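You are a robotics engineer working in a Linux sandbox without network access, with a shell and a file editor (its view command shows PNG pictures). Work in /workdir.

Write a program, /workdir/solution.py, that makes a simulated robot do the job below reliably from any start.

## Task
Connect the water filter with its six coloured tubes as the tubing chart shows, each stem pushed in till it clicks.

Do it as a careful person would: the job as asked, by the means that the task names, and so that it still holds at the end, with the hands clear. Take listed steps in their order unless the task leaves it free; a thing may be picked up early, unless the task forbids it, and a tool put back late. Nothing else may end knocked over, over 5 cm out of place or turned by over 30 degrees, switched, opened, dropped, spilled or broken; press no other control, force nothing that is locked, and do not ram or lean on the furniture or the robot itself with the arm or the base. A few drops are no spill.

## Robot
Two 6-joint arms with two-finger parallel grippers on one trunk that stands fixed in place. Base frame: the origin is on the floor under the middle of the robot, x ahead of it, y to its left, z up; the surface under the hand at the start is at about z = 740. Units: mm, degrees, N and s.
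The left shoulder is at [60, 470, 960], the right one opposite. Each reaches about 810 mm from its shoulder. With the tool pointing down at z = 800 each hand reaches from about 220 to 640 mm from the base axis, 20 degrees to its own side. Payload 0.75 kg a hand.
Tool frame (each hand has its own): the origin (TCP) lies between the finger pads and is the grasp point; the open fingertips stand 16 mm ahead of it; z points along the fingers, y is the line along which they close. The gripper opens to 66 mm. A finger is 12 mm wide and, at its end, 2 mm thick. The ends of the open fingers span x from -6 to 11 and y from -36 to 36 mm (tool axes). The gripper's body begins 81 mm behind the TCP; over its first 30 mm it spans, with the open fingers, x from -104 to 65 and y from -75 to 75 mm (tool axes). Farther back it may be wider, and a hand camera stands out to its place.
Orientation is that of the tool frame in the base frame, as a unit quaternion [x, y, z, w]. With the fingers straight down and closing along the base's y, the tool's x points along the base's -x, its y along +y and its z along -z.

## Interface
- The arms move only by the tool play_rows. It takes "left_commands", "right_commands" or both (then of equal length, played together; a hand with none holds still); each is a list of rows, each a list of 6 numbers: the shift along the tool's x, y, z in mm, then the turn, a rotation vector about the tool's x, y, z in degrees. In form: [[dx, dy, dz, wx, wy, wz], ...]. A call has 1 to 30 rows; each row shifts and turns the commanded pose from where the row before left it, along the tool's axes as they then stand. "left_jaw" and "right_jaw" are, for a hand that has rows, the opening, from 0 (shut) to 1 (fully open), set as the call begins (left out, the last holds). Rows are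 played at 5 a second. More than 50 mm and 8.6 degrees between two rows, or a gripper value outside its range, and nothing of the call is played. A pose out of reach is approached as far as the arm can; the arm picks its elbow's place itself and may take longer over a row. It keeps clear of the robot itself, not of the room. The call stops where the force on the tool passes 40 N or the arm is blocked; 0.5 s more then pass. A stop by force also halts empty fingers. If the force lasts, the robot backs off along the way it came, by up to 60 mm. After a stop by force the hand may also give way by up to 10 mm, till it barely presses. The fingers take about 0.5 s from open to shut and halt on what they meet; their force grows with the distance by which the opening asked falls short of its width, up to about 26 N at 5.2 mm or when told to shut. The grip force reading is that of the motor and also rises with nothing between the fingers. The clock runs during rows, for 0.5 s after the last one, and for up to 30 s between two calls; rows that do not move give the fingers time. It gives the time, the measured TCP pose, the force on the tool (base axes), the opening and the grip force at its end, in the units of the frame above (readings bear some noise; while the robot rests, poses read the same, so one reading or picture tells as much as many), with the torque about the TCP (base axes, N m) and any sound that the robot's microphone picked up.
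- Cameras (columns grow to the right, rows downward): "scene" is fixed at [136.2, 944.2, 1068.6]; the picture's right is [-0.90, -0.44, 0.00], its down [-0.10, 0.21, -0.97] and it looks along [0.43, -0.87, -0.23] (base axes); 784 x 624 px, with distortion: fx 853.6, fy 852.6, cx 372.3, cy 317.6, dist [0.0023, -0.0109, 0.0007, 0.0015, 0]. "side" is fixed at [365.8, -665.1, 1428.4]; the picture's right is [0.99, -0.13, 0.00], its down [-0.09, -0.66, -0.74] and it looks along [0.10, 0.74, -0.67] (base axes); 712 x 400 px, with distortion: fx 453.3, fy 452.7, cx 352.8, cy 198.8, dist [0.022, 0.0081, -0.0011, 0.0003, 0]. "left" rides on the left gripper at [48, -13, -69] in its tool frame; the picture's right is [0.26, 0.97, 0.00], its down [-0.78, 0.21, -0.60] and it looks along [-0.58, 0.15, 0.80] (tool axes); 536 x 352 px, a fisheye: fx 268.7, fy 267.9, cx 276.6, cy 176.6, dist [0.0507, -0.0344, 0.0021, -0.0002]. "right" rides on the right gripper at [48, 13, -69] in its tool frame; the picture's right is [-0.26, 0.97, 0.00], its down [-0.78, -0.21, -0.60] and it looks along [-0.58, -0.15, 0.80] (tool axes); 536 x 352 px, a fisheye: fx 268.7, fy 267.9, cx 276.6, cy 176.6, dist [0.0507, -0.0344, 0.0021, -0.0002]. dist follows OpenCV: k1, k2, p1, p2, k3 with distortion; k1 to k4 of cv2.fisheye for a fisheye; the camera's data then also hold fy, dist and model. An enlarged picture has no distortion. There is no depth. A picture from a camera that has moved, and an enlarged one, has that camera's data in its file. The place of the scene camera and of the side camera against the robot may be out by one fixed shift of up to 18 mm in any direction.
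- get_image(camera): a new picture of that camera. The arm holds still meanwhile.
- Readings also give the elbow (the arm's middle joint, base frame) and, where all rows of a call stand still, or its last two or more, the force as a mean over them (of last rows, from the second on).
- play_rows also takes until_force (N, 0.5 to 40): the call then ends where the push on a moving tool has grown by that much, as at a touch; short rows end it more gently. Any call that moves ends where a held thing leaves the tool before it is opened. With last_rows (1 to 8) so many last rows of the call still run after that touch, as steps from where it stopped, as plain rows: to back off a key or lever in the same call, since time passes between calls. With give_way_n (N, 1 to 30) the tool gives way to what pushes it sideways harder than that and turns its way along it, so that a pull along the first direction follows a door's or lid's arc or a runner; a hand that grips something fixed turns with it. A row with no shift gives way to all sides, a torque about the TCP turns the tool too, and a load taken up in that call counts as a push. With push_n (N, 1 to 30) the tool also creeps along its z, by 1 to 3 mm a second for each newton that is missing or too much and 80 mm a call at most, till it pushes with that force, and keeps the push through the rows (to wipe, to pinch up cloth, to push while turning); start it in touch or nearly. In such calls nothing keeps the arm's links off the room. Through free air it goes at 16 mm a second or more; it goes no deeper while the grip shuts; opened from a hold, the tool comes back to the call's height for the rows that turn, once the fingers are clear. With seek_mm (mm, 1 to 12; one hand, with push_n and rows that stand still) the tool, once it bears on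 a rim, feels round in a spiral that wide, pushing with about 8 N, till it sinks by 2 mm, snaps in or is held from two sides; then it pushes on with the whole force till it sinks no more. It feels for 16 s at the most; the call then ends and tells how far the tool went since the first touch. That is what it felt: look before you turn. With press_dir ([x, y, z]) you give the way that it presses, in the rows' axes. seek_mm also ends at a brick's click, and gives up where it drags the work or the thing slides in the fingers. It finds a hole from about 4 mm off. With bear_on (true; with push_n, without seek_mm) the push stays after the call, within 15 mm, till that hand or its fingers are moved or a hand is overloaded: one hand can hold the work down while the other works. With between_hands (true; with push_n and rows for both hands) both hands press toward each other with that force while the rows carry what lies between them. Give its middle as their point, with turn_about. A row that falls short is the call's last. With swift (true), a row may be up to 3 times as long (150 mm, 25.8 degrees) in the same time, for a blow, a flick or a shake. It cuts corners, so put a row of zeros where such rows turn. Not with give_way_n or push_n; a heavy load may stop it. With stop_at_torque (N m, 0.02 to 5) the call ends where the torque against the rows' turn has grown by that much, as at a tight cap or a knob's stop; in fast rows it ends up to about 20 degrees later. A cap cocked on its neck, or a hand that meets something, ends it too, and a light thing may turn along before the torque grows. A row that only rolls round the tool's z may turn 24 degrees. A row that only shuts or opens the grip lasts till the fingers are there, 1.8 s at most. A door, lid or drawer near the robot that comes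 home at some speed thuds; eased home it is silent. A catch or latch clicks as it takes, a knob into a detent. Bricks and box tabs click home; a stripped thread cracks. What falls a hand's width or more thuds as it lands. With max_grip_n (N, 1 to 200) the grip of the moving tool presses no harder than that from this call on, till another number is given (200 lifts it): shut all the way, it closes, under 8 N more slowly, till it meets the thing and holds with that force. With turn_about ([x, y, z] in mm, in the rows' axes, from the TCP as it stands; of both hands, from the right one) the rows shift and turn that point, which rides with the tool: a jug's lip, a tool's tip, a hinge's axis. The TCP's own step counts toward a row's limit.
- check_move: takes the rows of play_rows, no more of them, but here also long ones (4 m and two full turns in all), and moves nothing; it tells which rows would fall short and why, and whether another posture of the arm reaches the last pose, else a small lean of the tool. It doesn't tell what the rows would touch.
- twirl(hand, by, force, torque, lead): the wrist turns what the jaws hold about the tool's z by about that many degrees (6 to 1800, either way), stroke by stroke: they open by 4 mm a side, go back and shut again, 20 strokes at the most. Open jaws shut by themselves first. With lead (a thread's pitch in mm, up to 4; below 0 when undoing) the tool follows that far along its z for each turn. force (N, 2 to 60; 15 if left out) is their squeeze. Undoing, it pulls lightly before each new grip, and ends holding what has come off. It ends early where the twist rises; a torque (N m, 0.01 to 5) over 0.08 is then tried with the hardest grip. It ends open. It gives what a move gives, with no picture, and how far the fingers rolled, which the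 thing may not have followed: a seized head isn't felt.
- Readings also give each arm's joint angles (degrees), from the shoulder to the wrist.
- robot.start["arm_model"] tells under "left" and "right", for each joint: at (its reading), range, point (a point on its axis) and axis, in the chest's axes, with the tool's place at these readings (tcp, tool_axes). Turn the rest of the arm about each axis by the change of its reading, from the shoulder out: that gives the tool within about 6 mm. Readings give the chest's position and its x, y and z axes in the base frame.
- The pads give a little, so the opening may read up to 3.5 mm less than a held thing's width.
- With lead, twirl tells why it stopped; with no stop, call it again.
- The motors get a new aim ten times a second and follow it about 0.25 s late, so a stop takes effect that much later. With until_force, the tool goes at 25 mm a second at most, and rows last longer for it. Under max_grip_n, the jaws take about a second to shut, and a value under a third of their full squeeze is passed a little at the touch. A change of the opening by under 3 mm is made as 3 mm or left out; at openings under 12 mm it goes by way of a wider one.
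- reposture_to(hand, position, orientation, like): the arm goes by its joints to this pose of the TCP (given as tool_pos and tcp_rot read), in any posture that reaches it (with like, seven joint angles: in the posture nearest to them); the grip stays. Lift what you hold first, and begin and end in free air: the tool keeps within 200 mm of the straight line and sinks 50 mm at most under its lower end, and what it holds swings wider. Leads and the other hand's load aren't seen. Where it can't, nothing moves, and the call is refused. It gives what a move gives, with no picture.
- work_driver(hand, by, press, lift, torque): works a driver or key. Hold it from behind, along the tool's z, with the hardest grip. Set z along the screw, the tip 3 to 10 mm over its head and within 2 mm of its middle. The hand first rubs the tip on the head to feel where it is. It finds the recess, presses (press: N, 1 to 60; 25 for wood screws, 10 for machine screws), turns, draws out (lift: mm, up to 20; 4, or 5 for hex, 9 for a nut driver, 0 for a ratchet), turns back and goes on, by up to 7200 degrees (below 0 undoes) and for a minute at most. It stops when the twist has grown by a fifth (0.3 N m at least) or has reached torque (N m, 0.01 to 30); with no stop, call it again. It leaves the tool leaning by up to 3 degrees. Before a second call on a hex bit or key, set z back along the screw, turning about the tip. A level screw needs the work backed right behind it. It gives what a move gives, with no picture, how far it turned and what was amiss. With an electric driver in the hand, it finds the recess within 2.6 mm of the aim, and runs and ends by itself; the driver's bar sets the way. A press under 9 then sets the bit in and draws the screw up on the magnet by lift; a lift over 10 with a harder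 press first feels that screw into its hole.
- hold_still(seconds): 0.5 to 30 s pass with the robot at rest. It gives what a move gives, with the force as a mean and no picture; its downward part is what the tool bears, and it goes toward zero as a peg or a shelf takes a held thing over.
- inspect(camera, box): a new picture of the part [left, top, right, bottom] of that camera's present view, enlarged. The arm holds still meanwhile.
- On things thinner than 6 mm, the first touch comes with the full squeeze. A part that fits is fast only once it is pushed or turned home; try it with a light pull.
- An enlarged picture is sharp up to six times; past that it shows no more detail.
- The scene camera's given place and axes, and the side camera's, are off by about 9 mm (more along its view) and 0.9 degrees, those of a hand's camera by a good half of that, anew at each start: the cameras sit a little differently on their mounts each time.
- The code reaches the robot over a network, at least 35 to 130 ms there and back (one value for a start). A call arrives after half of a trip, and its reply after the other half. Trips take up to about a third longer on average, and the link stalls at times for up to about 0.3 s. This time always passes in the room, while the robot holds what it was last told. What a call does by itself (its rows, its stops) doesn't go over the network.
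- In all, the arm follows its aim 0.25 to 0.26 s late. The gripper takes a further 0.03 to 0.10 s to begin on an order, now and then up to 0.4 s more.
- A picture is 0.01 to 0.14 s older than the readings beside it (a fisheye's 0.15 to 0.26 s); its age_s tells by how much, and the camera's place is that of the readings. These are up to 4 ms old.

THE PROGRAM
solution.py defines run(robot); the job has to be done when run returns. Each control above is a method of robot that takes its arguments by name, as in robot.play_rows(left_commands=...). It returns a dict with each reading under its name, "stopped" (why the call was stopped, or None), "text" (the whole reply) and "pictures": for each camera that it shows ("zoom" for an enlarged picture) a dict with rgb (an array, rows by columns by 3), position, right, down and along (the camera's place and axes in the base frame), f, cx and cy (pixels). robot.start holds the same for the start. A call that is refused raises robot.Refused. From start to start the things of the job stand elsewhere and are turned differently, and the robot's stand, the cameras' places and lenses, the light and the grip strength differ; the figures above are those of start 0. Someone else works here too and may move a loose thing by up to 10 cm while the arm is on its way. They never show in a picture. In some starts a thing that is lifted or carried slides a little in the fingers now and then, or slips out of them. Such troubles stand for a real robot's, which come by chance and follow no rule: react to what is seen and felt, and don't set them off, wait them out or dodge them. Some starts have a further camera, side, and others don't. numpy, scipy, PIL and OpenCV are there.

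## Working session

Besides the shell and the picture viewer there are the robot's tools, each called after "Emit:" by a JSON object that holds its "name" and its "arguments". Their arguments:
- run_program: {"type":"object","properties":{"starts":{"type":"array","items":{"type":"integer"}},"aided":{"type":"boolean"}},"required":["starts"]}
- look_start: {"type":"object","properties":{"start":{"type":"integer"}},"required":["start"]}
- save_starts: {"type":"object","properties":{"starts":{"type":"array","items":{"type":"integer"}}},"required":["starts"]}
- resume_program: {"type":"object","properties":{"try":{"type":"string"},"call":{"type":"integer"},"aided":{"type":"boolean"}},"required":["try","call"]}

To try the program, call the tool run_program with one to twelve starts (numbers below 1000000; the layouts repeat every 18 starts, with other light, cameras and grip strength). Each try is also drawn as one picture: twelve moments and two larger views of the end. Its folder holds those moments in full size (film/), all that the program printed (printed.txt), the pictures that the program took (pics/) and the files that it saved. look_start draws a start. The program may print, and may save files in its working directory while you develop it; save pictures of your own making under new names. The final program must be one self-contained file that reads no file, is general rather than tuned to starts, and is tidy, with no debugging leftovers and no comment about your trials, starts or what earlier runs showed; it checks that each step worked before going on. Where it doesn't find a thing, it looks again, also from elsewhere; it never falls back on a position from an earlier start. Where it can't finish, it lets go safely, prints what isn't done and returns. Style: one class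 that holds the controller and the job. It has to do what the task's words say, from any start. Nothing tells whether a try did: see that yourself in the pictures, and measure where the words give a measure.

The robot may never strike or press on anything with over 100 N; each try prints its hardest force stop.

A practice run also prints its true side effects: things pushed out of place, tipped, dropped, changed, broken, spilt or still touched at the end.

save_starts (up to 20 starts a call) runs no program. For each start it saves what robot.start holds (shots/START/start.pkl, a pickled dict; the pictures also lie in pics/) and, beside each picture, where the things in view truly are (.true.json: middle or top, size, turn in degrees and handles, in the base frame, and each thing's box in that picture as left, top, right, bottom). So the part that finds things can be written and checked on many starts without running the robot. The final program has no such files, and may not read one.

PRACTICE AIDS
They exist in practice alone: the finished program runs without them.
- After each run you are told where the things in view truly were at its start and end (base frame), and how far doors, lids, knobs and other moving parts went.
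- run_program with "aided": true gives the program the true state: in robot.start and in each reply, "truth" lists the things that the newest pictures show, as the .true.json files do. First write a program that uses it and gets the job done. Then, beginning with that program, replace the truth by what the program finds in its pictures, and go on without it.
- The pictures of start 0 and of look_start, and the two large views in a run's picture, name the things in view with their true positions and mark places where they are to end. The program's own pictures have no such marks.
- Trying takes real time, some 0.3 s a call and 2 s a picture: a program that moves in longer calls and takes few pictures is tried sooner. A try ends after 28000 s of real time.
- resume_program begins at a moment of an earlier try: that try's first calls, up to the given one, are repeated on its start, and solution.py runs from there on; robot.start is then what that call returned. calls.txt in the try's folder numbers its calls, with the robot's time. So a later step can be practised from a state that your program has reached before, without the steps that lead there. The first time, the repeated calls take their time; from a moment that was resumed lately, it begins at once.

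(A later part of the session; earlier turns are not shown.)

View /workdir/v/scene0.png

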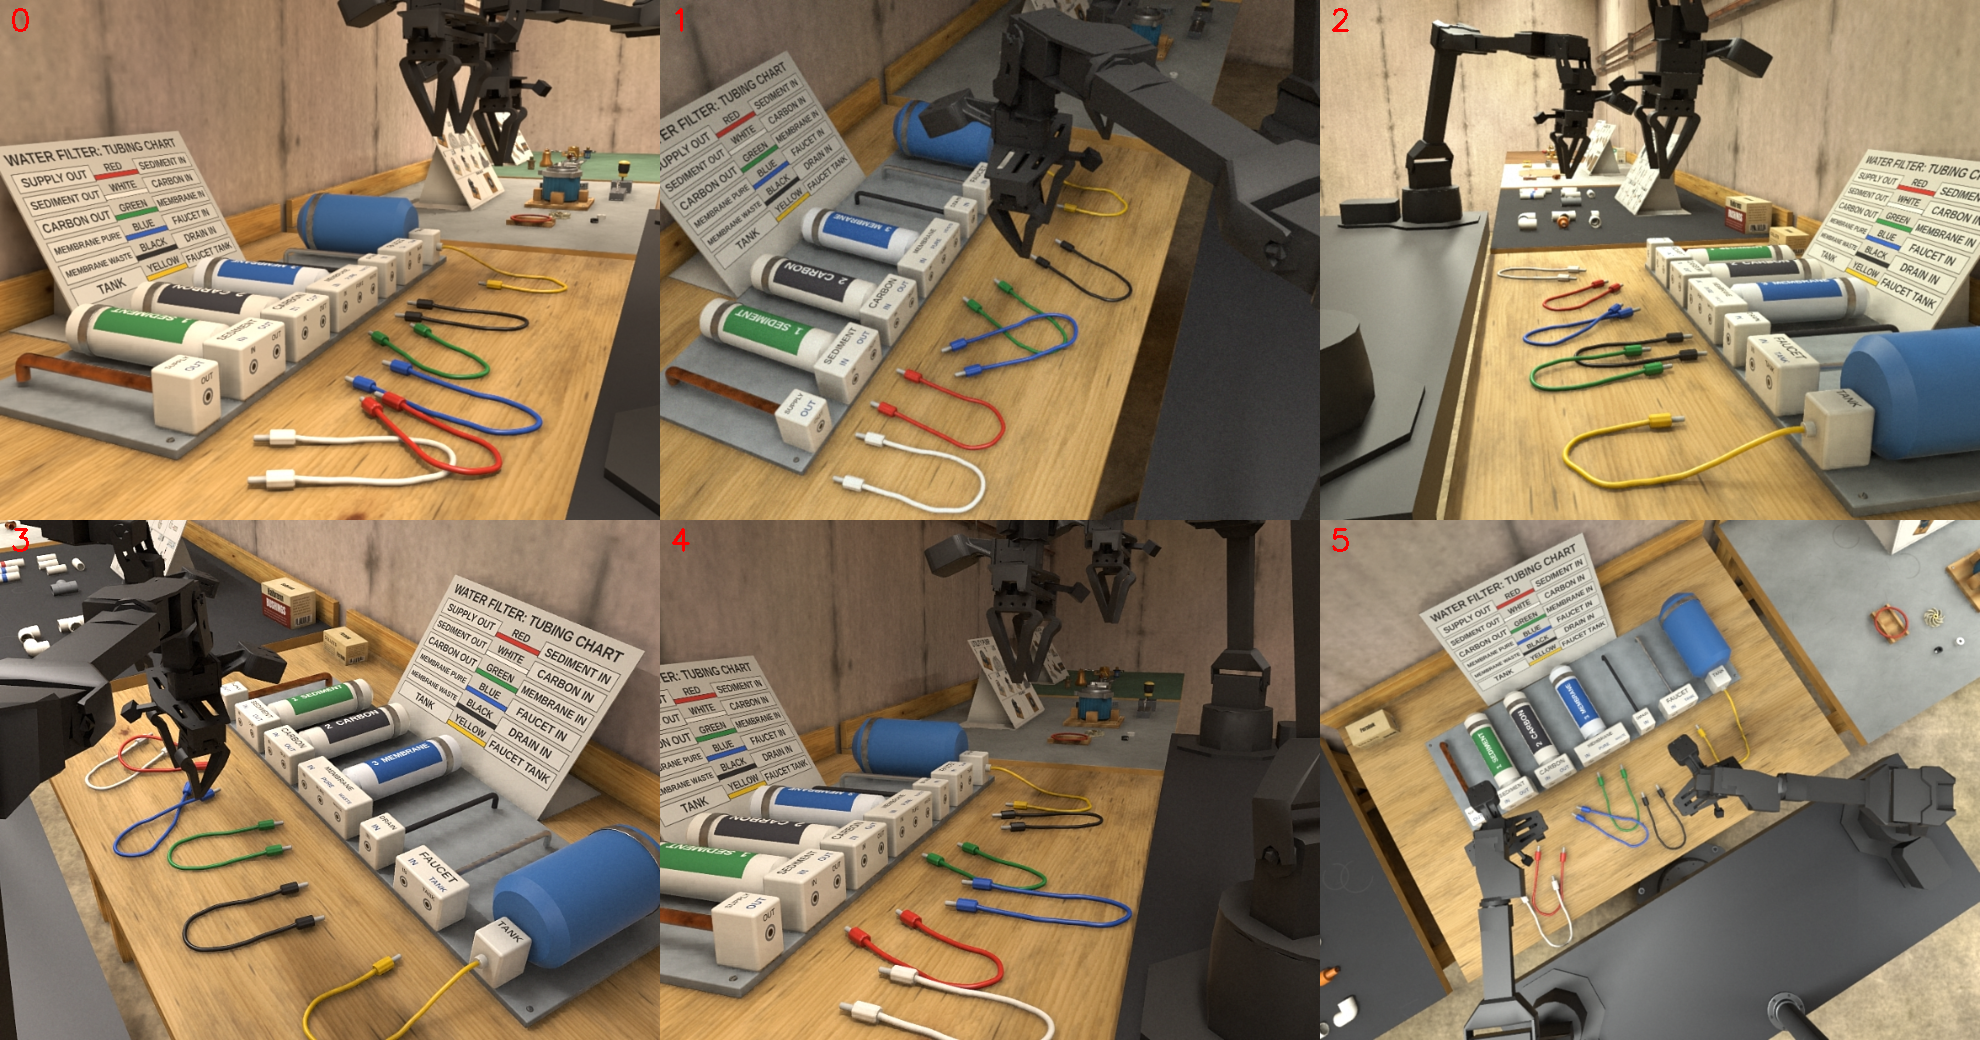

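View /workdir/v/side0.png

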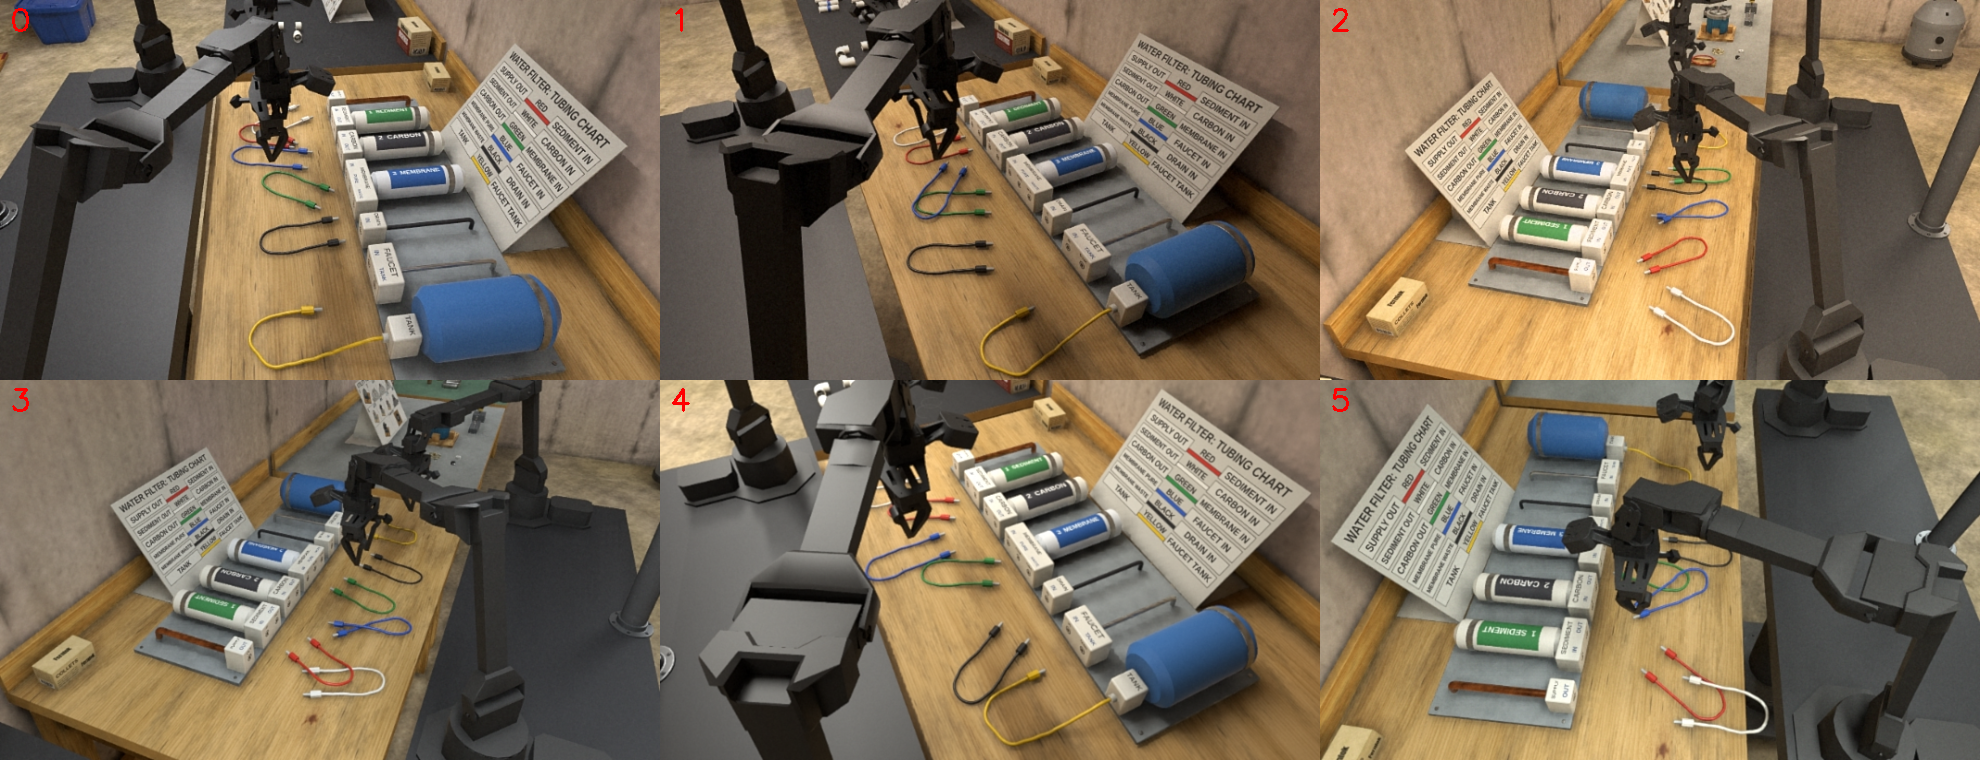

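View /workdir/v/scene1.png

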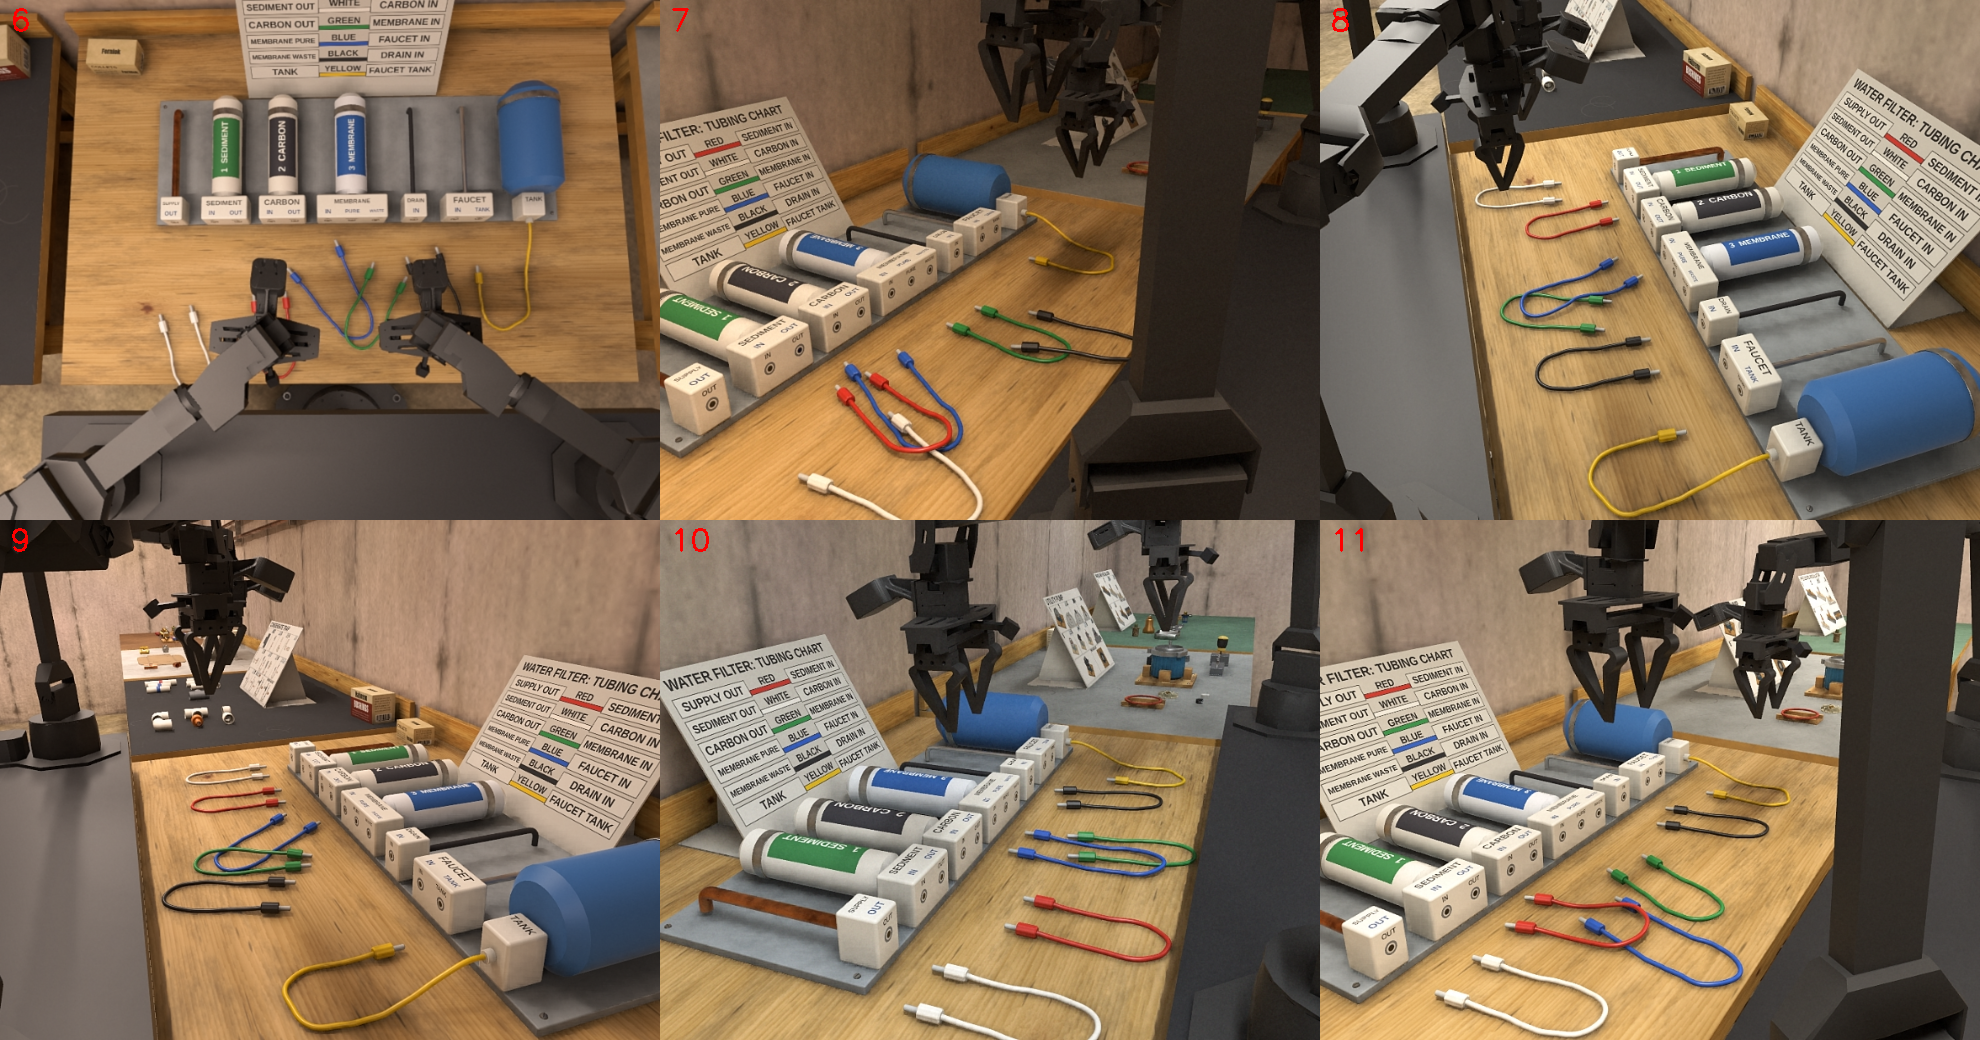

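View /workdir/v/scene2.png

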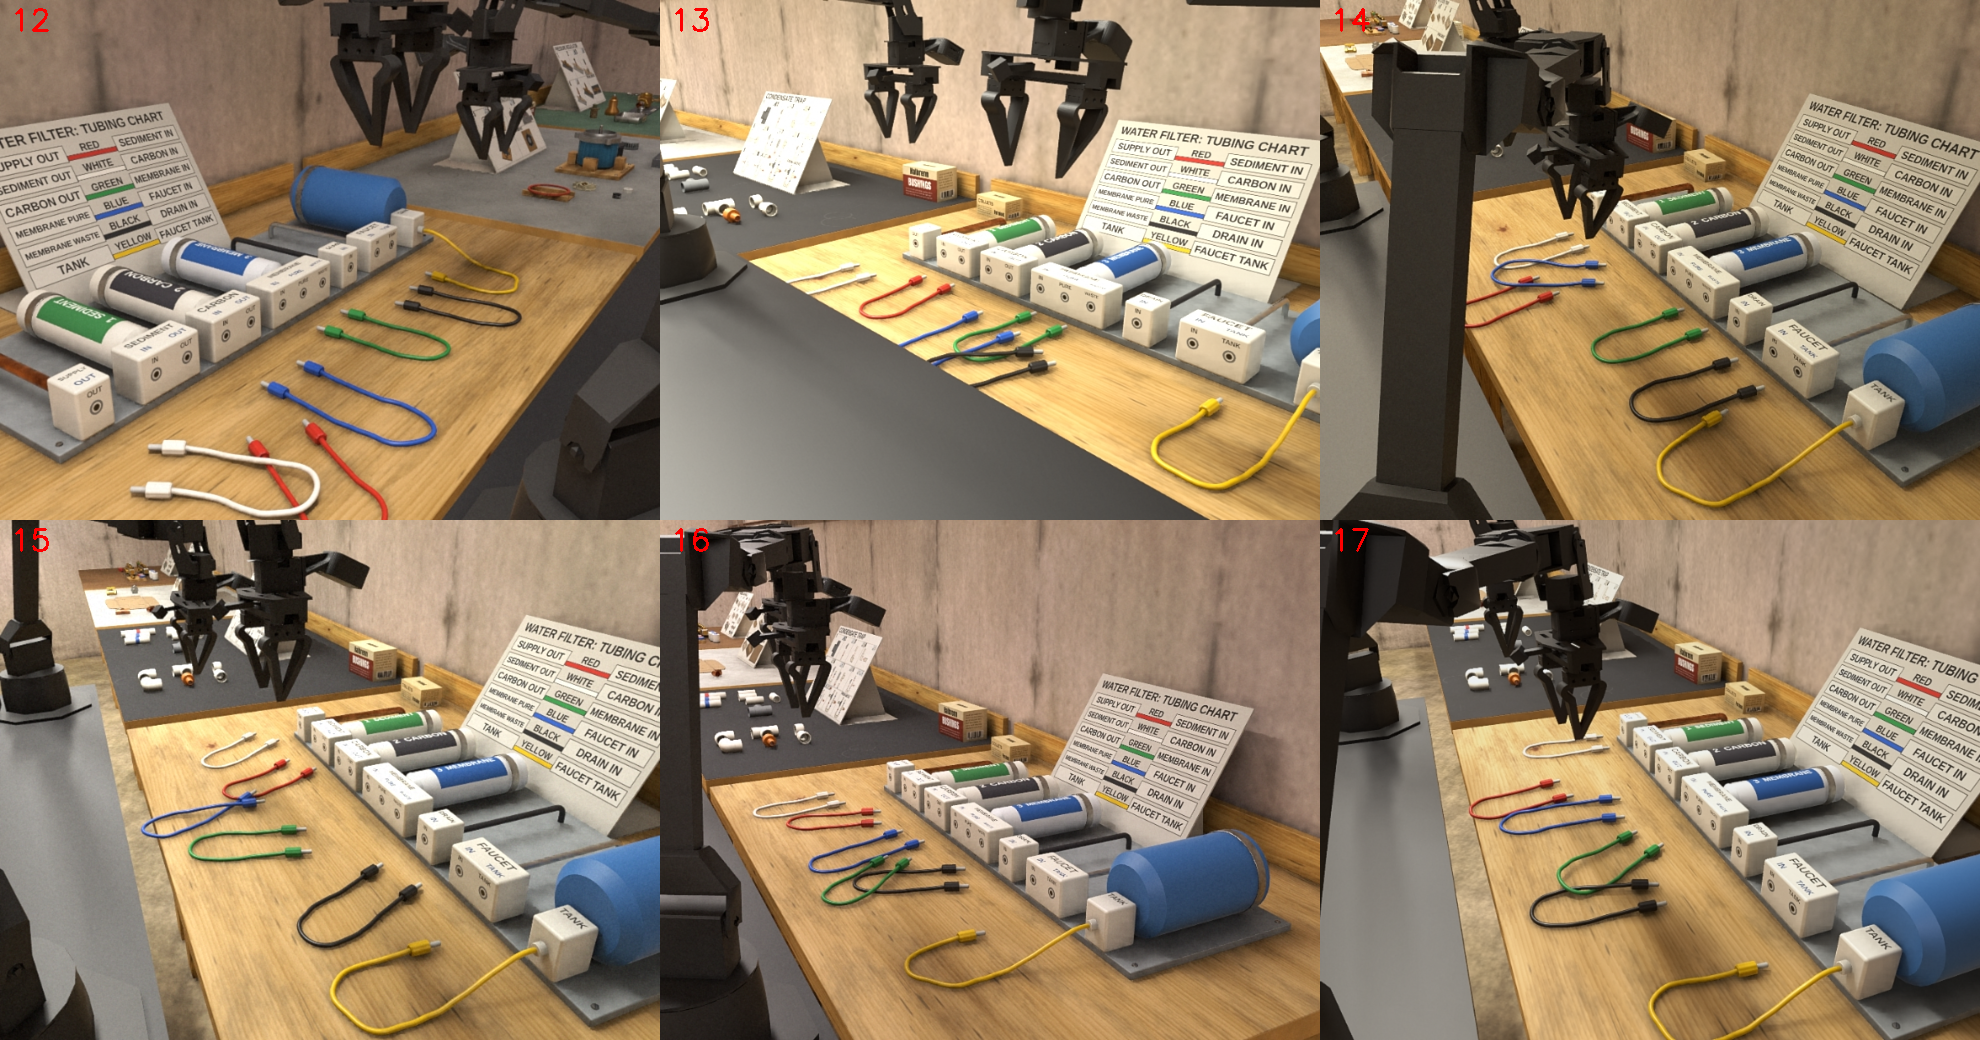

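```bash
cd /workdir; python3 -c "
import json,glob,pickle
for i in range(18):
    seen={}
    for f in glob.glob(f'shots/{i}/pics/*.true.json'):
        for t in json.load(open(f))['things']:
            seen[(t['name'],tuple(t['centre']))]=t
    s=pickle.load(open(f'shots/{i}/start.pkl','rb'))
    print(i,s['left_tool_pos'],s['right_tool_pos'],s['chest position'])
    print('   ',' | '.join(f\"{k[0].split()[0]} {k[1][0]:.0f},{k[1][1]:.0f},{k[1][2]:.0f} y{t.get('yaw',0):.0f} t{t.get('tilt')}\" for k,t in sorted(seen.items()) if 'plug' in k[0]))
    print('   ',[(k[0],t['corners'][-2:]) for k,t in seen.items() if 'yellow' in k[0] and 'corners' in t], set(k[0] for k in seen if 'plug' not in k[0] and 'tube' not in k[0]))
"
```

```text
0 [348.7, 230.7, 1043.0] [351.8, -35.3, 986.5] [-0.0, 0.1, 959.9]
    black 467,-9,747 y-86 t90 | black 472,-77,747 y-86 t90 | blue 416,183,747 y-107 t90 | blue 436,248,747 y-107 t90 | green 434,39,747 y-127 t90 | green 475,94,747 y-127 t90 | red 390,277,748 y-114 t90 | red 403,299,748 y-134 t86 | white 422,472,747 y-61 t90 | white 457,405,747 y-64 t90
    [('yellow tube', [[512.0, -325.0, 785.0], [512.0, -325.0, 785.0]])] set()
1 [349.8, 230.3, 1068.3] [339.8, -100.1, 1040.0] [0.1, 0.1, 960.1]
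    black 405,-171,747 y-113 t90 | black 432,-109,747 y-113 t90 | blue 447,184,747 y-50 t88 | blue 487,145,748 y-43 t86 | green 469,-19,747 y-117 t90 | green 499,45,747 y-116 t90 | red 524,221,747 y-94 t90 | red 529,289,747 y-94 t90 | white 513,408,747 y-84 t90 | white 521,340,747 y-83 t90
    [('yellow tube', [[562.0, -375.0, 785.0], [562.0, -375.0, 785.0]])] set()
2 [339.3, 99.8, 987.7] [422.2, -271.7, 1027.5] [0.0, 0.0, 959.9]
    black 484,-125,747 y-88 t90 | black 486,-193,747 y-88 t90 | blue 410,15,752 y143 t93 | blue 429,-2,750 y105 t98 | green 411,-164,748 y-78 t86 | green 427,-229,748 y-78 t90 | red 406,190,747 y-54 t90 | red 433,156,747 y-43 t90 | white 345,239,747 y-113 t90 | white 371,302,747 y-113 t90
    [('yellow tube', [[512.0, -475.0, 785.0], [301.0, -382.0, 743.0]])] set()
3 [382.8, 168.6, 987.6] [335.6, -112.6, 987.7] [-0.1, 0.0, 960.1]
    black 445,-187,747 y-101 t90 | black 458,-120,747 y-101 t90 | blue 425,186,750 y141 t99 | blue 447,151,747 y100 t89 | green 478,-38,747 y-105 t90 | green 496,23,747 y-107 t90 | red 475,234,747 y-115 t90 | red 503,295,747 y-115 t89 | white 412,384,747 y-64 t90 | white 442,323,747 y-64 t90
    [('yellow tube', [[562.0, -375.0, 785.0], [562.0, -375.0, 785.0]])] set()
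4 [316.0, 160.1, 1033.1] [268.0, -111.8, 1090.6] [-0.1, -0.0, 960.1]
    black 404,-134,747 y-62 t90 | black 436,-194,747 y-62 t90 | blue 389,176,747 y-89 t90 | blue 391,108,747 y-89 t90 | green 445,-19,747 y-119 t90 | green 478,40,747 y-119 t90 | red 438,226,747 y-122 t90 | red 474,284,747 y-122 t90 | white 398,345,747 y-96 t90 | white 405,413,747 y-96 t90
    [('yellow tube', [[512.0, -375.0, 785.0], [319.0, -272.0, 743.0]])] set()
5 [454.1, 313.4, 1011.0] [345.3, -76.7, 986.5] [-0.1, 0.2, 959.9]
    black 410,-28,747 y-91 t90 | black 413,20,747 y-100 t90 | blue 462,203,748 y-60 t90 | blue 474,179,748 y-45 t86 | green 511,31,747 y-102 t90 | green 524,98,747 y-102 t90 | red 393,288,747 y-124 t90 | red 431,345,747 y-124 t90 | white 339,345,748 y-100 t85 | white 352,435,747 y-89 t90
    [('yellow tube', [[482.0, -217.0, 747.0], [376.0, -226.0, 743.0]])] set()
6 [324.1, 142.4, 1046.4] [336.3, -109.8, 987.7] [0.0, 0.0, 960.1]
    black 477,-129,747 y-72 t90 | black 498,-194,747 y-72 t90 | blue 458,120,747 y-49 t90 | blue 517,23,747 y-69 t90 | green 435,-113,748 y-118 t90 | green 467,-45,748 y-114 t85 | red 398,205,747 y-84 t90 | red 406,137,747 y-84 t90 | white 357,402,747 y-73 t90 | white 376,337,747 y-73 t90
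    [('yellow tube', [[562.0, -375.0, 785.0], [562.0, -375.0, 785.0]])] set()
7 [293.9, 198.6, 1117.4] [343.4, -85.2, 986.5] [0.0, -0.0, 959.9]
    black 352,74,748 y-72 t85 | black 376,-21,747 y-86 t90 | blue 482,184,747 y-118 t90 | blue 523,245,747 y-116 t90 | green 456,10,747 y-95 t90 | green 464,78,747 y-96 t90 | red 481,245,748 y-102 t90 | red 495,290,747 y-113 t89 | white 401,299,749 y-110 t86 | white 415,422,747 y-83 t90
    [('yellow tube', [[562.0, -325.0, 785.0], [368.0, -214.0, 743.0]])] set()
8 [321.3, 149.8, 1032.7] [260.7, -126.7, 1083.0] [-0.1, 0.0, 960.0]
    black 417,-224,747 y-96 t90 | black 425,-156,747 y-96 t90 | blue 433,48,747 y-65 t90 | blue 462,-14,747 y-66 t90 | green 362,-109,747 y-115 t90 | green 392,-48,747 y-115 t90 | red 464,243,747 y-86 t90 | red 469,175,747 y-86 t90 | white 374,284,747 y-100 t90 | white 386,351,747 y-100 t90
    [('yellow tube', [[512.0, -425.0, 785.0], [512.0, -425.0, 785.0]])] set()
9 [376.2, 335.7, 1032.6] [287.7, -37.7, 1053.5] [0.0, -0.0, 960.0]
    black 343,-102,747 y-113 t90 | black 369,-39,747 y-113 t90 | blue 427,186,747 y-53 t90 | blue 473,129,747 y-56 t90 | green 405,-2,748 y-103 t90 | green 419,33,748 y-118 t85 | red 440,260,747 y-98 t90 | red 450,327,747 y-98 t90 | white 448,423,747 y-98 t90 | white 458,490,747 y-98 t90
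    [('yellow tube', [[512.0, -325.0, 785.0], [320.0, -243.0, 743.0]])] set()
10 [431.0, 263.6, 1010.4] [269.7, -107.8, 1069.4] [-0.1, 0.0, 959.8]
    black 403,-137,747 y-70 t90 | black 426,-201,747 y-70 t90 | blue 419,-3,747 y-90 t90 | blue 422,65,747 y-91 t90 | green 338,46,747 y-75 t90 | green 355,-20,747 y-75 t90 | red 359,187,747 y-91 t90 | red 361,255,747 y-91 t90 | white 404,427,747 y-89 t90 | white 406,359,747 y-89 t90
    [('yellow tube', [[462.0, -375.0, 785.0], [462.0, -375.0, 785.0]])] set()
11 [355.9, 220.6, 1066.8] [330.2, -128.0, 987.8] [0.2, -0.0, 960.2]
    black 487,-141,747 y-75 t90 | black 504,-207,747 y-75 t90 | blue 422,108,747 y-102 t90 | blue 436,174,747 y-102 t90 | green 452,-16,747 y-109 t90 | green 474,48,747 y-110 t90 | red 510,224,747 y-72 t90 | red 531,159,747 y-72 t90 | white 489,366,747 y-82 t90 | white 498,299,747 y-82 t90
    [('yellow tube', [[562.0, -375.0, 785.0], [562.0, -375.0, 785.0]])] set()
12 [317.1, 317.7, 1094.5] [353.1, -25.5, 1014.7] [-0.1, -0.0, 960.2]
    black 464,-30,747 y-81 t90 | black 474,-97,747 y-81 t90 | blue 475,215,747 y-94 t90 | blue 480,283,747 y-94 t90 | green 512,114,747 y-87 t90 | green 515,47,747 y-87 t90 | red 391,328,747 y-116 t90 | red 421,389,747 y-116 t90 | white 461,499,747 y-57 t90 | white 498,442,747 y-57 t90
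    [('yellow tube', [[562.0, -275.0, 785.0], [370.0, -168.0, 743.0]])] set()
13 [392.9, 332.9, 1034.2] [287.0, -41.1, 1051.6] [-0.1, 0.1, 960.0]
    black 382,18,748 y-109 t90 | black 397,56,748 y-122 t84 | blue 413,111,747 y-100 t90 | blue 425,201,747 y-89 t90 | green 482,75,748 y-94 t90 | green 486,141,747 y-95 t90 | red 460,386,747 y-81 t90 | red 471,319,747 y-81 t90 | white 398,463,747 y-96 t90 | white 406,531,747 y-96 t90
    [('yellow tube', [[439.0, -184.0, 747.0], [326.0, -186.0, 743.0]])] set()
14 [324.3, 142.6, 1044.2] [343.8, -82.3, 987.0] [0.0, 0.1, 960.1]
    black 523,-239,747 y-95 t90 | black 530,-171,747 y-95 t90 | blue 457,130,747 y-120 t90 | blue 491,189,747 y-120 t90 | green 533,-20,747 y-89 t90 | green 534,-88,747 y-89 t90 | red 360,192,747 y-80 t90 | red 371,125,747 y-80 t90 | white 489,333,747 y-87 t90 | white 492,265,747 y-87 t90
    [('yellow tube', [[562.0, -375.0, 785.0], [562.0, -375.0, 785.0]])] set()
15 [332.5, 120.9, 987.9] [363.4, -206.8, 1037.1] [-0.1, -0.1, 960.1]
    black 495,-227,747 y-68 t90 | black 520,-290,747 y-68 t90 | blue 392,57,750 y117 t99 | blue 394,30,751 y81 t91 | green 413,-143,747 y-108 t90 | green 429,-79,747 y-109 t90 | red 497,174,747 y-60 t90 | red 531,115,747 y-60 t90 | white 477,344,747 y-59 t90 | white 512,286,747 y-59 t90
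    [('yellow tube', [[562.0, -475.0, 785.0], [562.0, -475.0, 785.0]])] set()
16 [314.2, 164.6, 1080.8] [266.6, -113.9, 1067.9] [-0.1, -0.2, 960.2]
    black 492,-119,747 y-113 t90 | black 518,-56,747 y-114 t90 | blue 488,142,747 y-76 t90 | blue 504,76,747 y-76 t90 | green 420,33,747 y-62 t90 | green 449,-8,753 y-52 t89 | red 469,212,747 y-109 t90 | red 492,276,747 y-109 t90 | white 440,421,747 y-87 t90 | white 443,353,747 y-87 t90
    [('yellow tube', [[562.0, -375.0, 785.0], [341.0, -283.0, 743.0]])] set()
17 [313.6, 165.6, 1050.2] [343.9, -81.9, 1006.8] [0.0, -0.0, 960.1]
    black 426,-161,747 y-94 t90 | black 433,-116,749 y-104 t85 | blue 451,81,747 y-103 t90 | blue 467,148,747 y-103 t90 | green 455,17,748 y-66 t88 | green 481,-36,748 y-61 t90 | red 379,250,747 y-82 t90 | red 389,183,747 y-82 t90 | white 520,371,747 y-96 t90 | white 527,439,747 y-96 t90
    [('yellow tube', [[562.0, -375.0, 785.0], [562.0, -375.0, 785.0]])] set()
```

```bash
cd /workdir; cat > lib0.py <<'EOF'
import time, pickle
import numpy as np
from scipy.spatial.transform import Rotation as Rot
np.set_printoptions(precision=2, suppress=True, linewidth=200)
DOWN = np.diag([-1.0, 1.0, -1.0])
def tool_R(yaw=0, lean=0, roll=0):
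    return (Rot.from_euler('z', yaw, degrees=True) * Rot.from_euler('x', roll, degrees=True) * Rot.from_euler('y', -lean, degrees=True)).as_matrix() @ DOWN
class X:
    def __init__(s, robot):
        s.r = robot; s.last = robot.start; s.log = []; s.t0 = time.time()
        s.cmd = {h: s.pose(h) for h in ('left', 'right')}
    def pose(s, h):
        return np.array(s.last[h + '_tool_pos'], float), Rot.from_quat(s.last[h + '_tcp_rot']).as_matrix()
    def call(s, name, **k):
        t = time.time()
        r = getattr(s.r, name)(**k)
        if 'left_tool_pos' in r: s.last = r
        s.log.append((name, k, {a: b for a, b in r.items() if a != 'pictures'}, list(r.get('pictures', {}))))
        s.dt = time.time() - t
        return r
    def rows(s, h, p, R, step=30., turn=6., n=None):
        p0, R0 = s.cmd[h]; p = np.array(p, float)
        w = Rot.from_matrix(R0.T @ R).as_rotvec(degrees=True)
        n = n or int(max(1, np.ceil(np.linalg.norm(p - p0) / step), np.ceil(np.linalg.norm(w) / turn)))
        out = []; Rk = R0
        for i in range(n):
            out.append([*map(float, Rk.T @ (p - p0) / n), *map(float, w / n)])
            Rk = Rk @ Rot.from_rotvec(w / n, degrees=True).as_matrix()
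        return out
    def move(s, h, p, R, jaw=None, step=30., n=None, still=0, **k):
        rows = s.rows(h, p, R, step, n=n) + [[0.] * 6] * still
        if jaw is not None: k[h + '_jaw'] = jaw
        r = s.call('play_rows', **{h + '_commands': rows}, **k)
        s.cmd[h] = (np.array(p, float), R)
        s.show(h); return r
    def show(s, h):
        r = s.last; p, R = s.pose(h); pc, Rc = s.cmd[h]
        print(f"#{len(s.log)} t={r['t']} dt={s.dt:.1f} {h} cmd{pc} err{p - pc} rot{Rot.from_matrix(R @ Rc.T).as_rotvec(degrees=True)} F{r[h + '_force']} w{r[h + '_gripper_width']} g{r[h + '_gripper_force']} stop={r['stopped']} {r.get('sound','')}")
    def save(s):
        pickle.dump(s.log, open('log.pkl', 'wb'))
EOF
cat lib0.py > solution.py; cat >> solution.py <<'EOF'
def run(robot):
    import os
    print(os.getcwd(), [a for a in dir(robot) if not a.startswith('_')])
    x = X(robot); h = 'right'
    print(robot.start.keys())
    r = x.move(h, [400, -60, 900], tool_R(0, 0))
    print(r['text']); print(r.keys(), r['pictures'].keys())
    r = x.call('get_image', camera=h); print(x.dt, r['text'], r.keys())
    x.move(h, [465, -77, 820], tool_R(4, 0), jaw=0.6)
    x.move(h, [465, -77, 820], tool_R(4, 0), n=3)
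    r = x.call('get_image', camera=h)
    r = x.call('inspect', camera=h, box=[180, 60, 380, 240]); print(x.dt, r['text'], {k:(v if k!='rgb' else v.shape) for k,v in r['pictures']['zoom'].items()})
    x.move(h, [465, -77, 785], tool_R(4, 0))
    r = x.call('get_image', camera=h)
    r = x.call('inspect', camera=h, box=[180, 60, 380, 240])
    r = x.call('inspect', camera='side', box=[300, 180, 420, 280])
    x.move(h, [465, -77, 850], tool_R(4, 0))
    x.move(h, [430, -77, 800], tool_R(0, 30))
    r = x.call('get_image', camera=h)
    r = x.call('inspect', camera=h, box=[180, 60, 380, 240])
    x.move(h, [430, -77, 800], tool_R(0, 30), jaw=0, n=3)
    r = x.call('inspect', camera=h, box=[180, 60, 380, 240])
    x.save()
EOF
```

```text
(no output)
```

Emit:
{"name": "run_program", "arguments": {"starts": [0], "aided": true}}

```text
start 0: the program ran to its end; ended at 11 s after 16 calls; force stops 0; side effects: none; picture: runs/002_start0/film.png
truly, at the start (base frame, mm): red tube middle [316.0, 342.0, 746.0]; red stem plug middle [403.0, 299.0, 748.0], turned -134.0 degrees; red stem plug middle [390.0, 277.0, 748.0], turned -114.0 degrees; white tube middle [353.0, 393.0, 744.0]; white stem plug middle [422.0, 472.0, 747.0], turned -61.0 degrees; white stem plug middle [457.0, 405.0, 747.0], turned -64.0 degrees; green tube middle [376.0, 125.0, 744.0]; green stem plug middle [475.0, 94.0, 747.0], turned -127.0 degrees; green stem plug middle [434.0, 39.0, 747.0], turned -127.0 degrees; blue tube middle [318.0, 249.0, 744.0]; blue stem plug middle [436.0, 248.0, 747.0], turned -107.0 degrees; blue stem plug middle [416.0, 183.0, 747.0], turned -107.0 degrees; black tube middle [372.0, -50.0, 744.0]; black stem plug middle [467.0, -9.0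, 747.0], turned -86.0 degrees; black stem plug middle [472.0, -77.0, 747.0], turned -86.0 degrees; yellow tube middle [370.0, -295.0, 752.0]
truly, at the end (base frame, mm): red tube middle [316.0, 342.0, 746.0]; red stem plug middle [403.0, 299.0, 748.0], turned -134.0 degrees; red stem plug middle [390.0, 277.0, 748.0], turned -114.0 degrees; white tube middle [353.0, 393.0, 744.0]; white stem plug middle [422.0, 472.0, 747.0], turned -61.0 degrees; white stem plug middle [457.0, 405.0, 747.0], turned -64.0 degrees; green tube middle [376.0, 125.0, 744.0]; green stem plug middle [475.0, 94.0, 747.0], turned -127.0 degrees; green stem plug middle [434.0, 39.0, 747.0], turned -127.0 degrees; blue tube middle [318.0, 249.0, 744.0]; blue stem plug middle [436.0, 248.0, 747.0], turned -107.0 degrees; blue stem plug middle [416.0, 183.0, 747.0], turned -107.0 degrees; black tube middle [372.0, -50.0, 744.0]; black stem plug middle [467.0, -9.0, 747.0], turned -86.0 degrees; black stem plug middle [472.0, -77.0, 747.0], turned -86.0 degrees; yellow tube middle [370.0, -295.0, 752.0]
truth', 'pictures', 'arm_model'])
#1 t=1.4 dt=0.7 right cmd[400. -60. 900.] err[-0.4  2.  11. ] rot[ 0.69 -0.46 -0.23] F[1.8, 1.1, 5.0] w66.0 g0.2 stop=None 
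t: 1.4
left_tool_pos: [348.8, 230.6, 1042.9]
left_tcp_rot: [0.0, 1.0, 0.004, -0.004]
left_force: [1.5, -0.5, 0.7]
left_torque: [0.0, -0.01, 0.02]
left_gripper_width: 66.0
left_gripper_force: 0.0
left_joint angles: [39.6, 3.5, 0.0, 89.0, 0.1, 88.2, 39.6]
left_elbow: [120.0, 420.1, 1256.1]
right_tool_pos: [399.6, -58.0, 911.0]
right_tcp_rot: [0.002, 1.0, 0.006, 0.004]
right_force: [1.8, 1.1, 5.0]
right_torque: [-0.21, 0.14, -0.01]
right_gripper_width: 66.0
right_gripper_force: 0.2
right_joint angles: [50.5, 38.8, 0.0, 59.9, 0.1, 80.5, 50.6]
right_elbow: [209.0, -289.0, 1155.9]
right joints allow a turn about the tool's z of: [120.0, -220.0]
chest position: [-0.0, 0.1, 959.9]
chest axes: [[1.0, 0.0, 0.0], [0.0, 1.0, 0.0], [0.0, 0.0, 1.0]]
dict_keys(['stopped', 'text', 't', 'left_tool_pos', 'left_tcp_rot', 'left_force', 'left_torque', 'left_gripper_width', 'left_gripper_force', 'left_joint angles', 'left_elbow', 'right_tool_pos', 'right_tcp_rot', 'right_force', 'right_torque', 'right_gripper_width', 'right_gripper_force', 'right_joint angles', 'right_elbow', "right joints allow a turn about the tool's z of", 'chest position', 'chest axes', 'truth', 'pictures']) dict_keys([])
0.6168584823608398 taken dict_keys(['stopped', 'text', 'taken', 'truth', 'pictures'])
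#3 t=3.0 dt=0.6 right cmd[465. -77. 820.] err[-2.8  0.2  6.9] rot[ 0.11  0.23 -0.33] F[-11.5, -13.2, 2.3] w40.0 g0.0 stop=None 
#4 t=4.2 dt=0.5 right cmd[465. -77. 820.] err[-1.7  0.7  6.8] rot[ 0.46 -0.1  -0.22] F[-8.9, -8.1, 2.0] w40.0 g0.1 stop=None 
0.566565752029419 2.42 times; it has an f, cx and cy of its own {'position': array([414.5, -66.9, 896.4]), 'right': array([0.19, 0.98, 0.01]), 'down': array([ 0.79, -0.16,  0.6 ]), 'along': array([ 0.59, -0.11, -0.8 ]), 'f': 649.7, 'cx': 257.8, 'cy': 343.3, 'age_s': 0.179, 'rgb': (536, 536, 3)}
#7 t=5.5 dt=0.5 right cmd[465. -77. 785.] err[ 0.9  3.  10. ] rot[ 0.82 -0.43 -0.22] F[1.9, 3.0, 4.6] w40.0 g0.0 stop=None 
#11 t=7.1 dt=0.6 right cmd[465. -77. 850.] err[ -5.4  -3.  -20.9] rot[-1.2   1.56 -0.1 ] F[-0.6, -0.1, -6.9] w40.0 g0.0 stop=None 
#12 t=8.9 dt=0.8 right cmd[430. -77. 800.] err[ -1.2  -3.6 -13. ] rot[-0.83  1.04 -0.46] F[9.0, 13.4, -6.2] w40.0 g0.0 stop=None 
#15 t=10.6 dt=0.7 right cmd[430. -77. 800.] err[ -2.2  -3.8 -12.4] rot[-1.11  0.93 -0.3 ] F[0.8, -0.5, -6.4] w0.0 g20.2 stop=None
```

```bash
cd /workdir; ls -R runs/002_start0 | head -50; head -c 700 runs/002_start0/printed.txt; cat runs/002_start0/calls.txt | cut -c1-200; cat runs/002_start0/pics/*zoom*.json | head -c 1000
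cat > mont.py <<'EOF'
import sys,cv2,numpy as np,os
def mont(files,out='/workdir/v/m.png',cols=3,w=536,h=None):
    ims=[]
    for f in files:
        im=cv2.imread(f) if isinstance(f,str) else f
        s=w/im.shape[1]; im=cv2.resize(im,None,fx=s,fy=s,interpolation=cv2.INTER_AREA if s<1 else cv2.INTER_CUBIC)
        if isinstance(f,str): cv2.putText(im,os.path.basename(f)[:-4],(5,15),0,0.5,(0,255,255),1)
        ims.append(im)
    rows=[]
    for i in range(0,len(ims),cols):
        r=ims[i:i+cols]; H=max(a.shape[0] for a in r)
        row=np.zeros((H,w*cols,3),np.uint8)
        for j,a in enumerate(r): row[:a.shape[0],j*w:j*w+min(w,a.shape[1])]=a[:,:w]
        rows.append(row)
    cv2.imwrite(out,np.vstack(rows))
if __name__=='__main__':
    mont(sys.argv[3:],cols=int(sys.argv[1]),w=int(sys.argv[2]))
EOF
python3 mont.py 3 536 runs/002_start0/pics/*.png
```

```text
runs/002_start0:
calls.txt
film
film.png
log.pkl
pics
printed.txt
solution.py

runs/002_start0/film:
00_0s.png
01_0s.png
02_5s.png
03_5s.png
04_5s.png
05_5s.png
06_11s.png
07_11s.png
08_11s.png
09_11s.png
10_11s.png
11_11s.png

runs/002_start0/pics:
000_left.json
000_left.png
000_right.json
000_right.png
000_scene.json
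000_scene.png
000_side.json
000_side.png
002_right.json
002_right.png
005_right.json
005_right.png
006_zoom.json
006_zoom.png
009_right.json
009_right.png
010_zoom.json
010_zoom.png
011_zoom.json
011_zoom.png
014_right.json
014_right.png
015_zoom.json
015_zoom.png
018_zoom.json
018_zoom.png
/workdir/runs/002_start0 ['Refused', 'start']
dict_keys(['stopped', 'text', 't', 'left_tool_pos', 'left_tcp_rot', 'left_force', 'left_torque', 'left_gripper_width', 'left_gripper_force', 'left_joint angles', 'left_elbow', 'right_tool_pos', 'right_tcp_rot', 'right_force', 'right_torque', 'right_gripper_width', 'right_gripper_force', 'right_joint angles', 'right_elbow', 'chest position', 'chest axes', 'truth', 'pictures', 'arm_model'])
#1 t=1.4 dt=0.7 right cmd[400. -60. 900.] err[-0.4  2.  11. ] rot[ 0.69 -0.46 -0.23] F[1.8, 1.1, 5.0] w66.0 g0.2 stop=None 
t: 1.4
left_tool_pos: [348.8, 230.6, 1042.9]
left_tcp_rot: [0.0, 1.0, 0.004, -0.004]
left_force: [1.5, -0.5, 0.7]
left_torque: [0.0, -0.011 1.4 s play_rows
2 1.5 s get_image
3 3.0 s play_rows
4 4.2 s play_rows
5 4.3 s get_image
6 4.4 s inspect
7 5.5 s play_rows
8 5.6 s get_image
9 5.7 s inspect
10 5.8 s inspect
11 7.1 s play_rows
12 8.9 s play_rows
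13 9.0 s get_image
14 9.1 s inspect
15 10.6 s play_rows
16 10.7 s inspect
{"position": [414.5, -66.9, 896.4], "right": [0.1916, 0.9814, 0.0081], "down": [0.7877, -0.1587, 0.5953], "along": [0.5855, -0.1076, -0.8034], "f": 649.7, "cx": 257.8, "cy": 343.3, "age_s": 0.179}{"position": [416.5, -65.6, 864.1], "right": [0.1915, 0.9813, 0.0164], "down": [0.7834, -0.1629, 0.5999], "along": [0.5913, -0.1019, -0.7999], "f": 649.7, "cx": 257.8, "cy": 343.3, "age_s": 0.163}{"position": [365.8, -665.1, 1428.4], "right": [0.9914, -0.1308, 0.0], "down": [-0.0872, -0.6613, -0.745], "along": [0.0974, 0.7386, -0.667], "f": 1801.0, "cx": 327.4, "cy": 74.8, "age_s": 0.042}{"position": [353.2, -67.0, 824.6], "right": [0.2292, 0.9673, 0.1089], "down": [0.3878, -0.1933, 0.9012], "along": [0.8928, -0.1644, -0.4194], "f": 649.7, "cx": 257.8, "cy": 343.3, "age_s": 0.184}{"position": [352.1, -66.8, 824.9], "right": [0.2303, 0.9675, 0.1046], "down": [0.387, -0.1897, 0.9023], "along": [0.8928, -0.1673, -0.4182], "f": 649.7, "cx": 257.8, "cy": 343.3, "age_s": 0.172}
```

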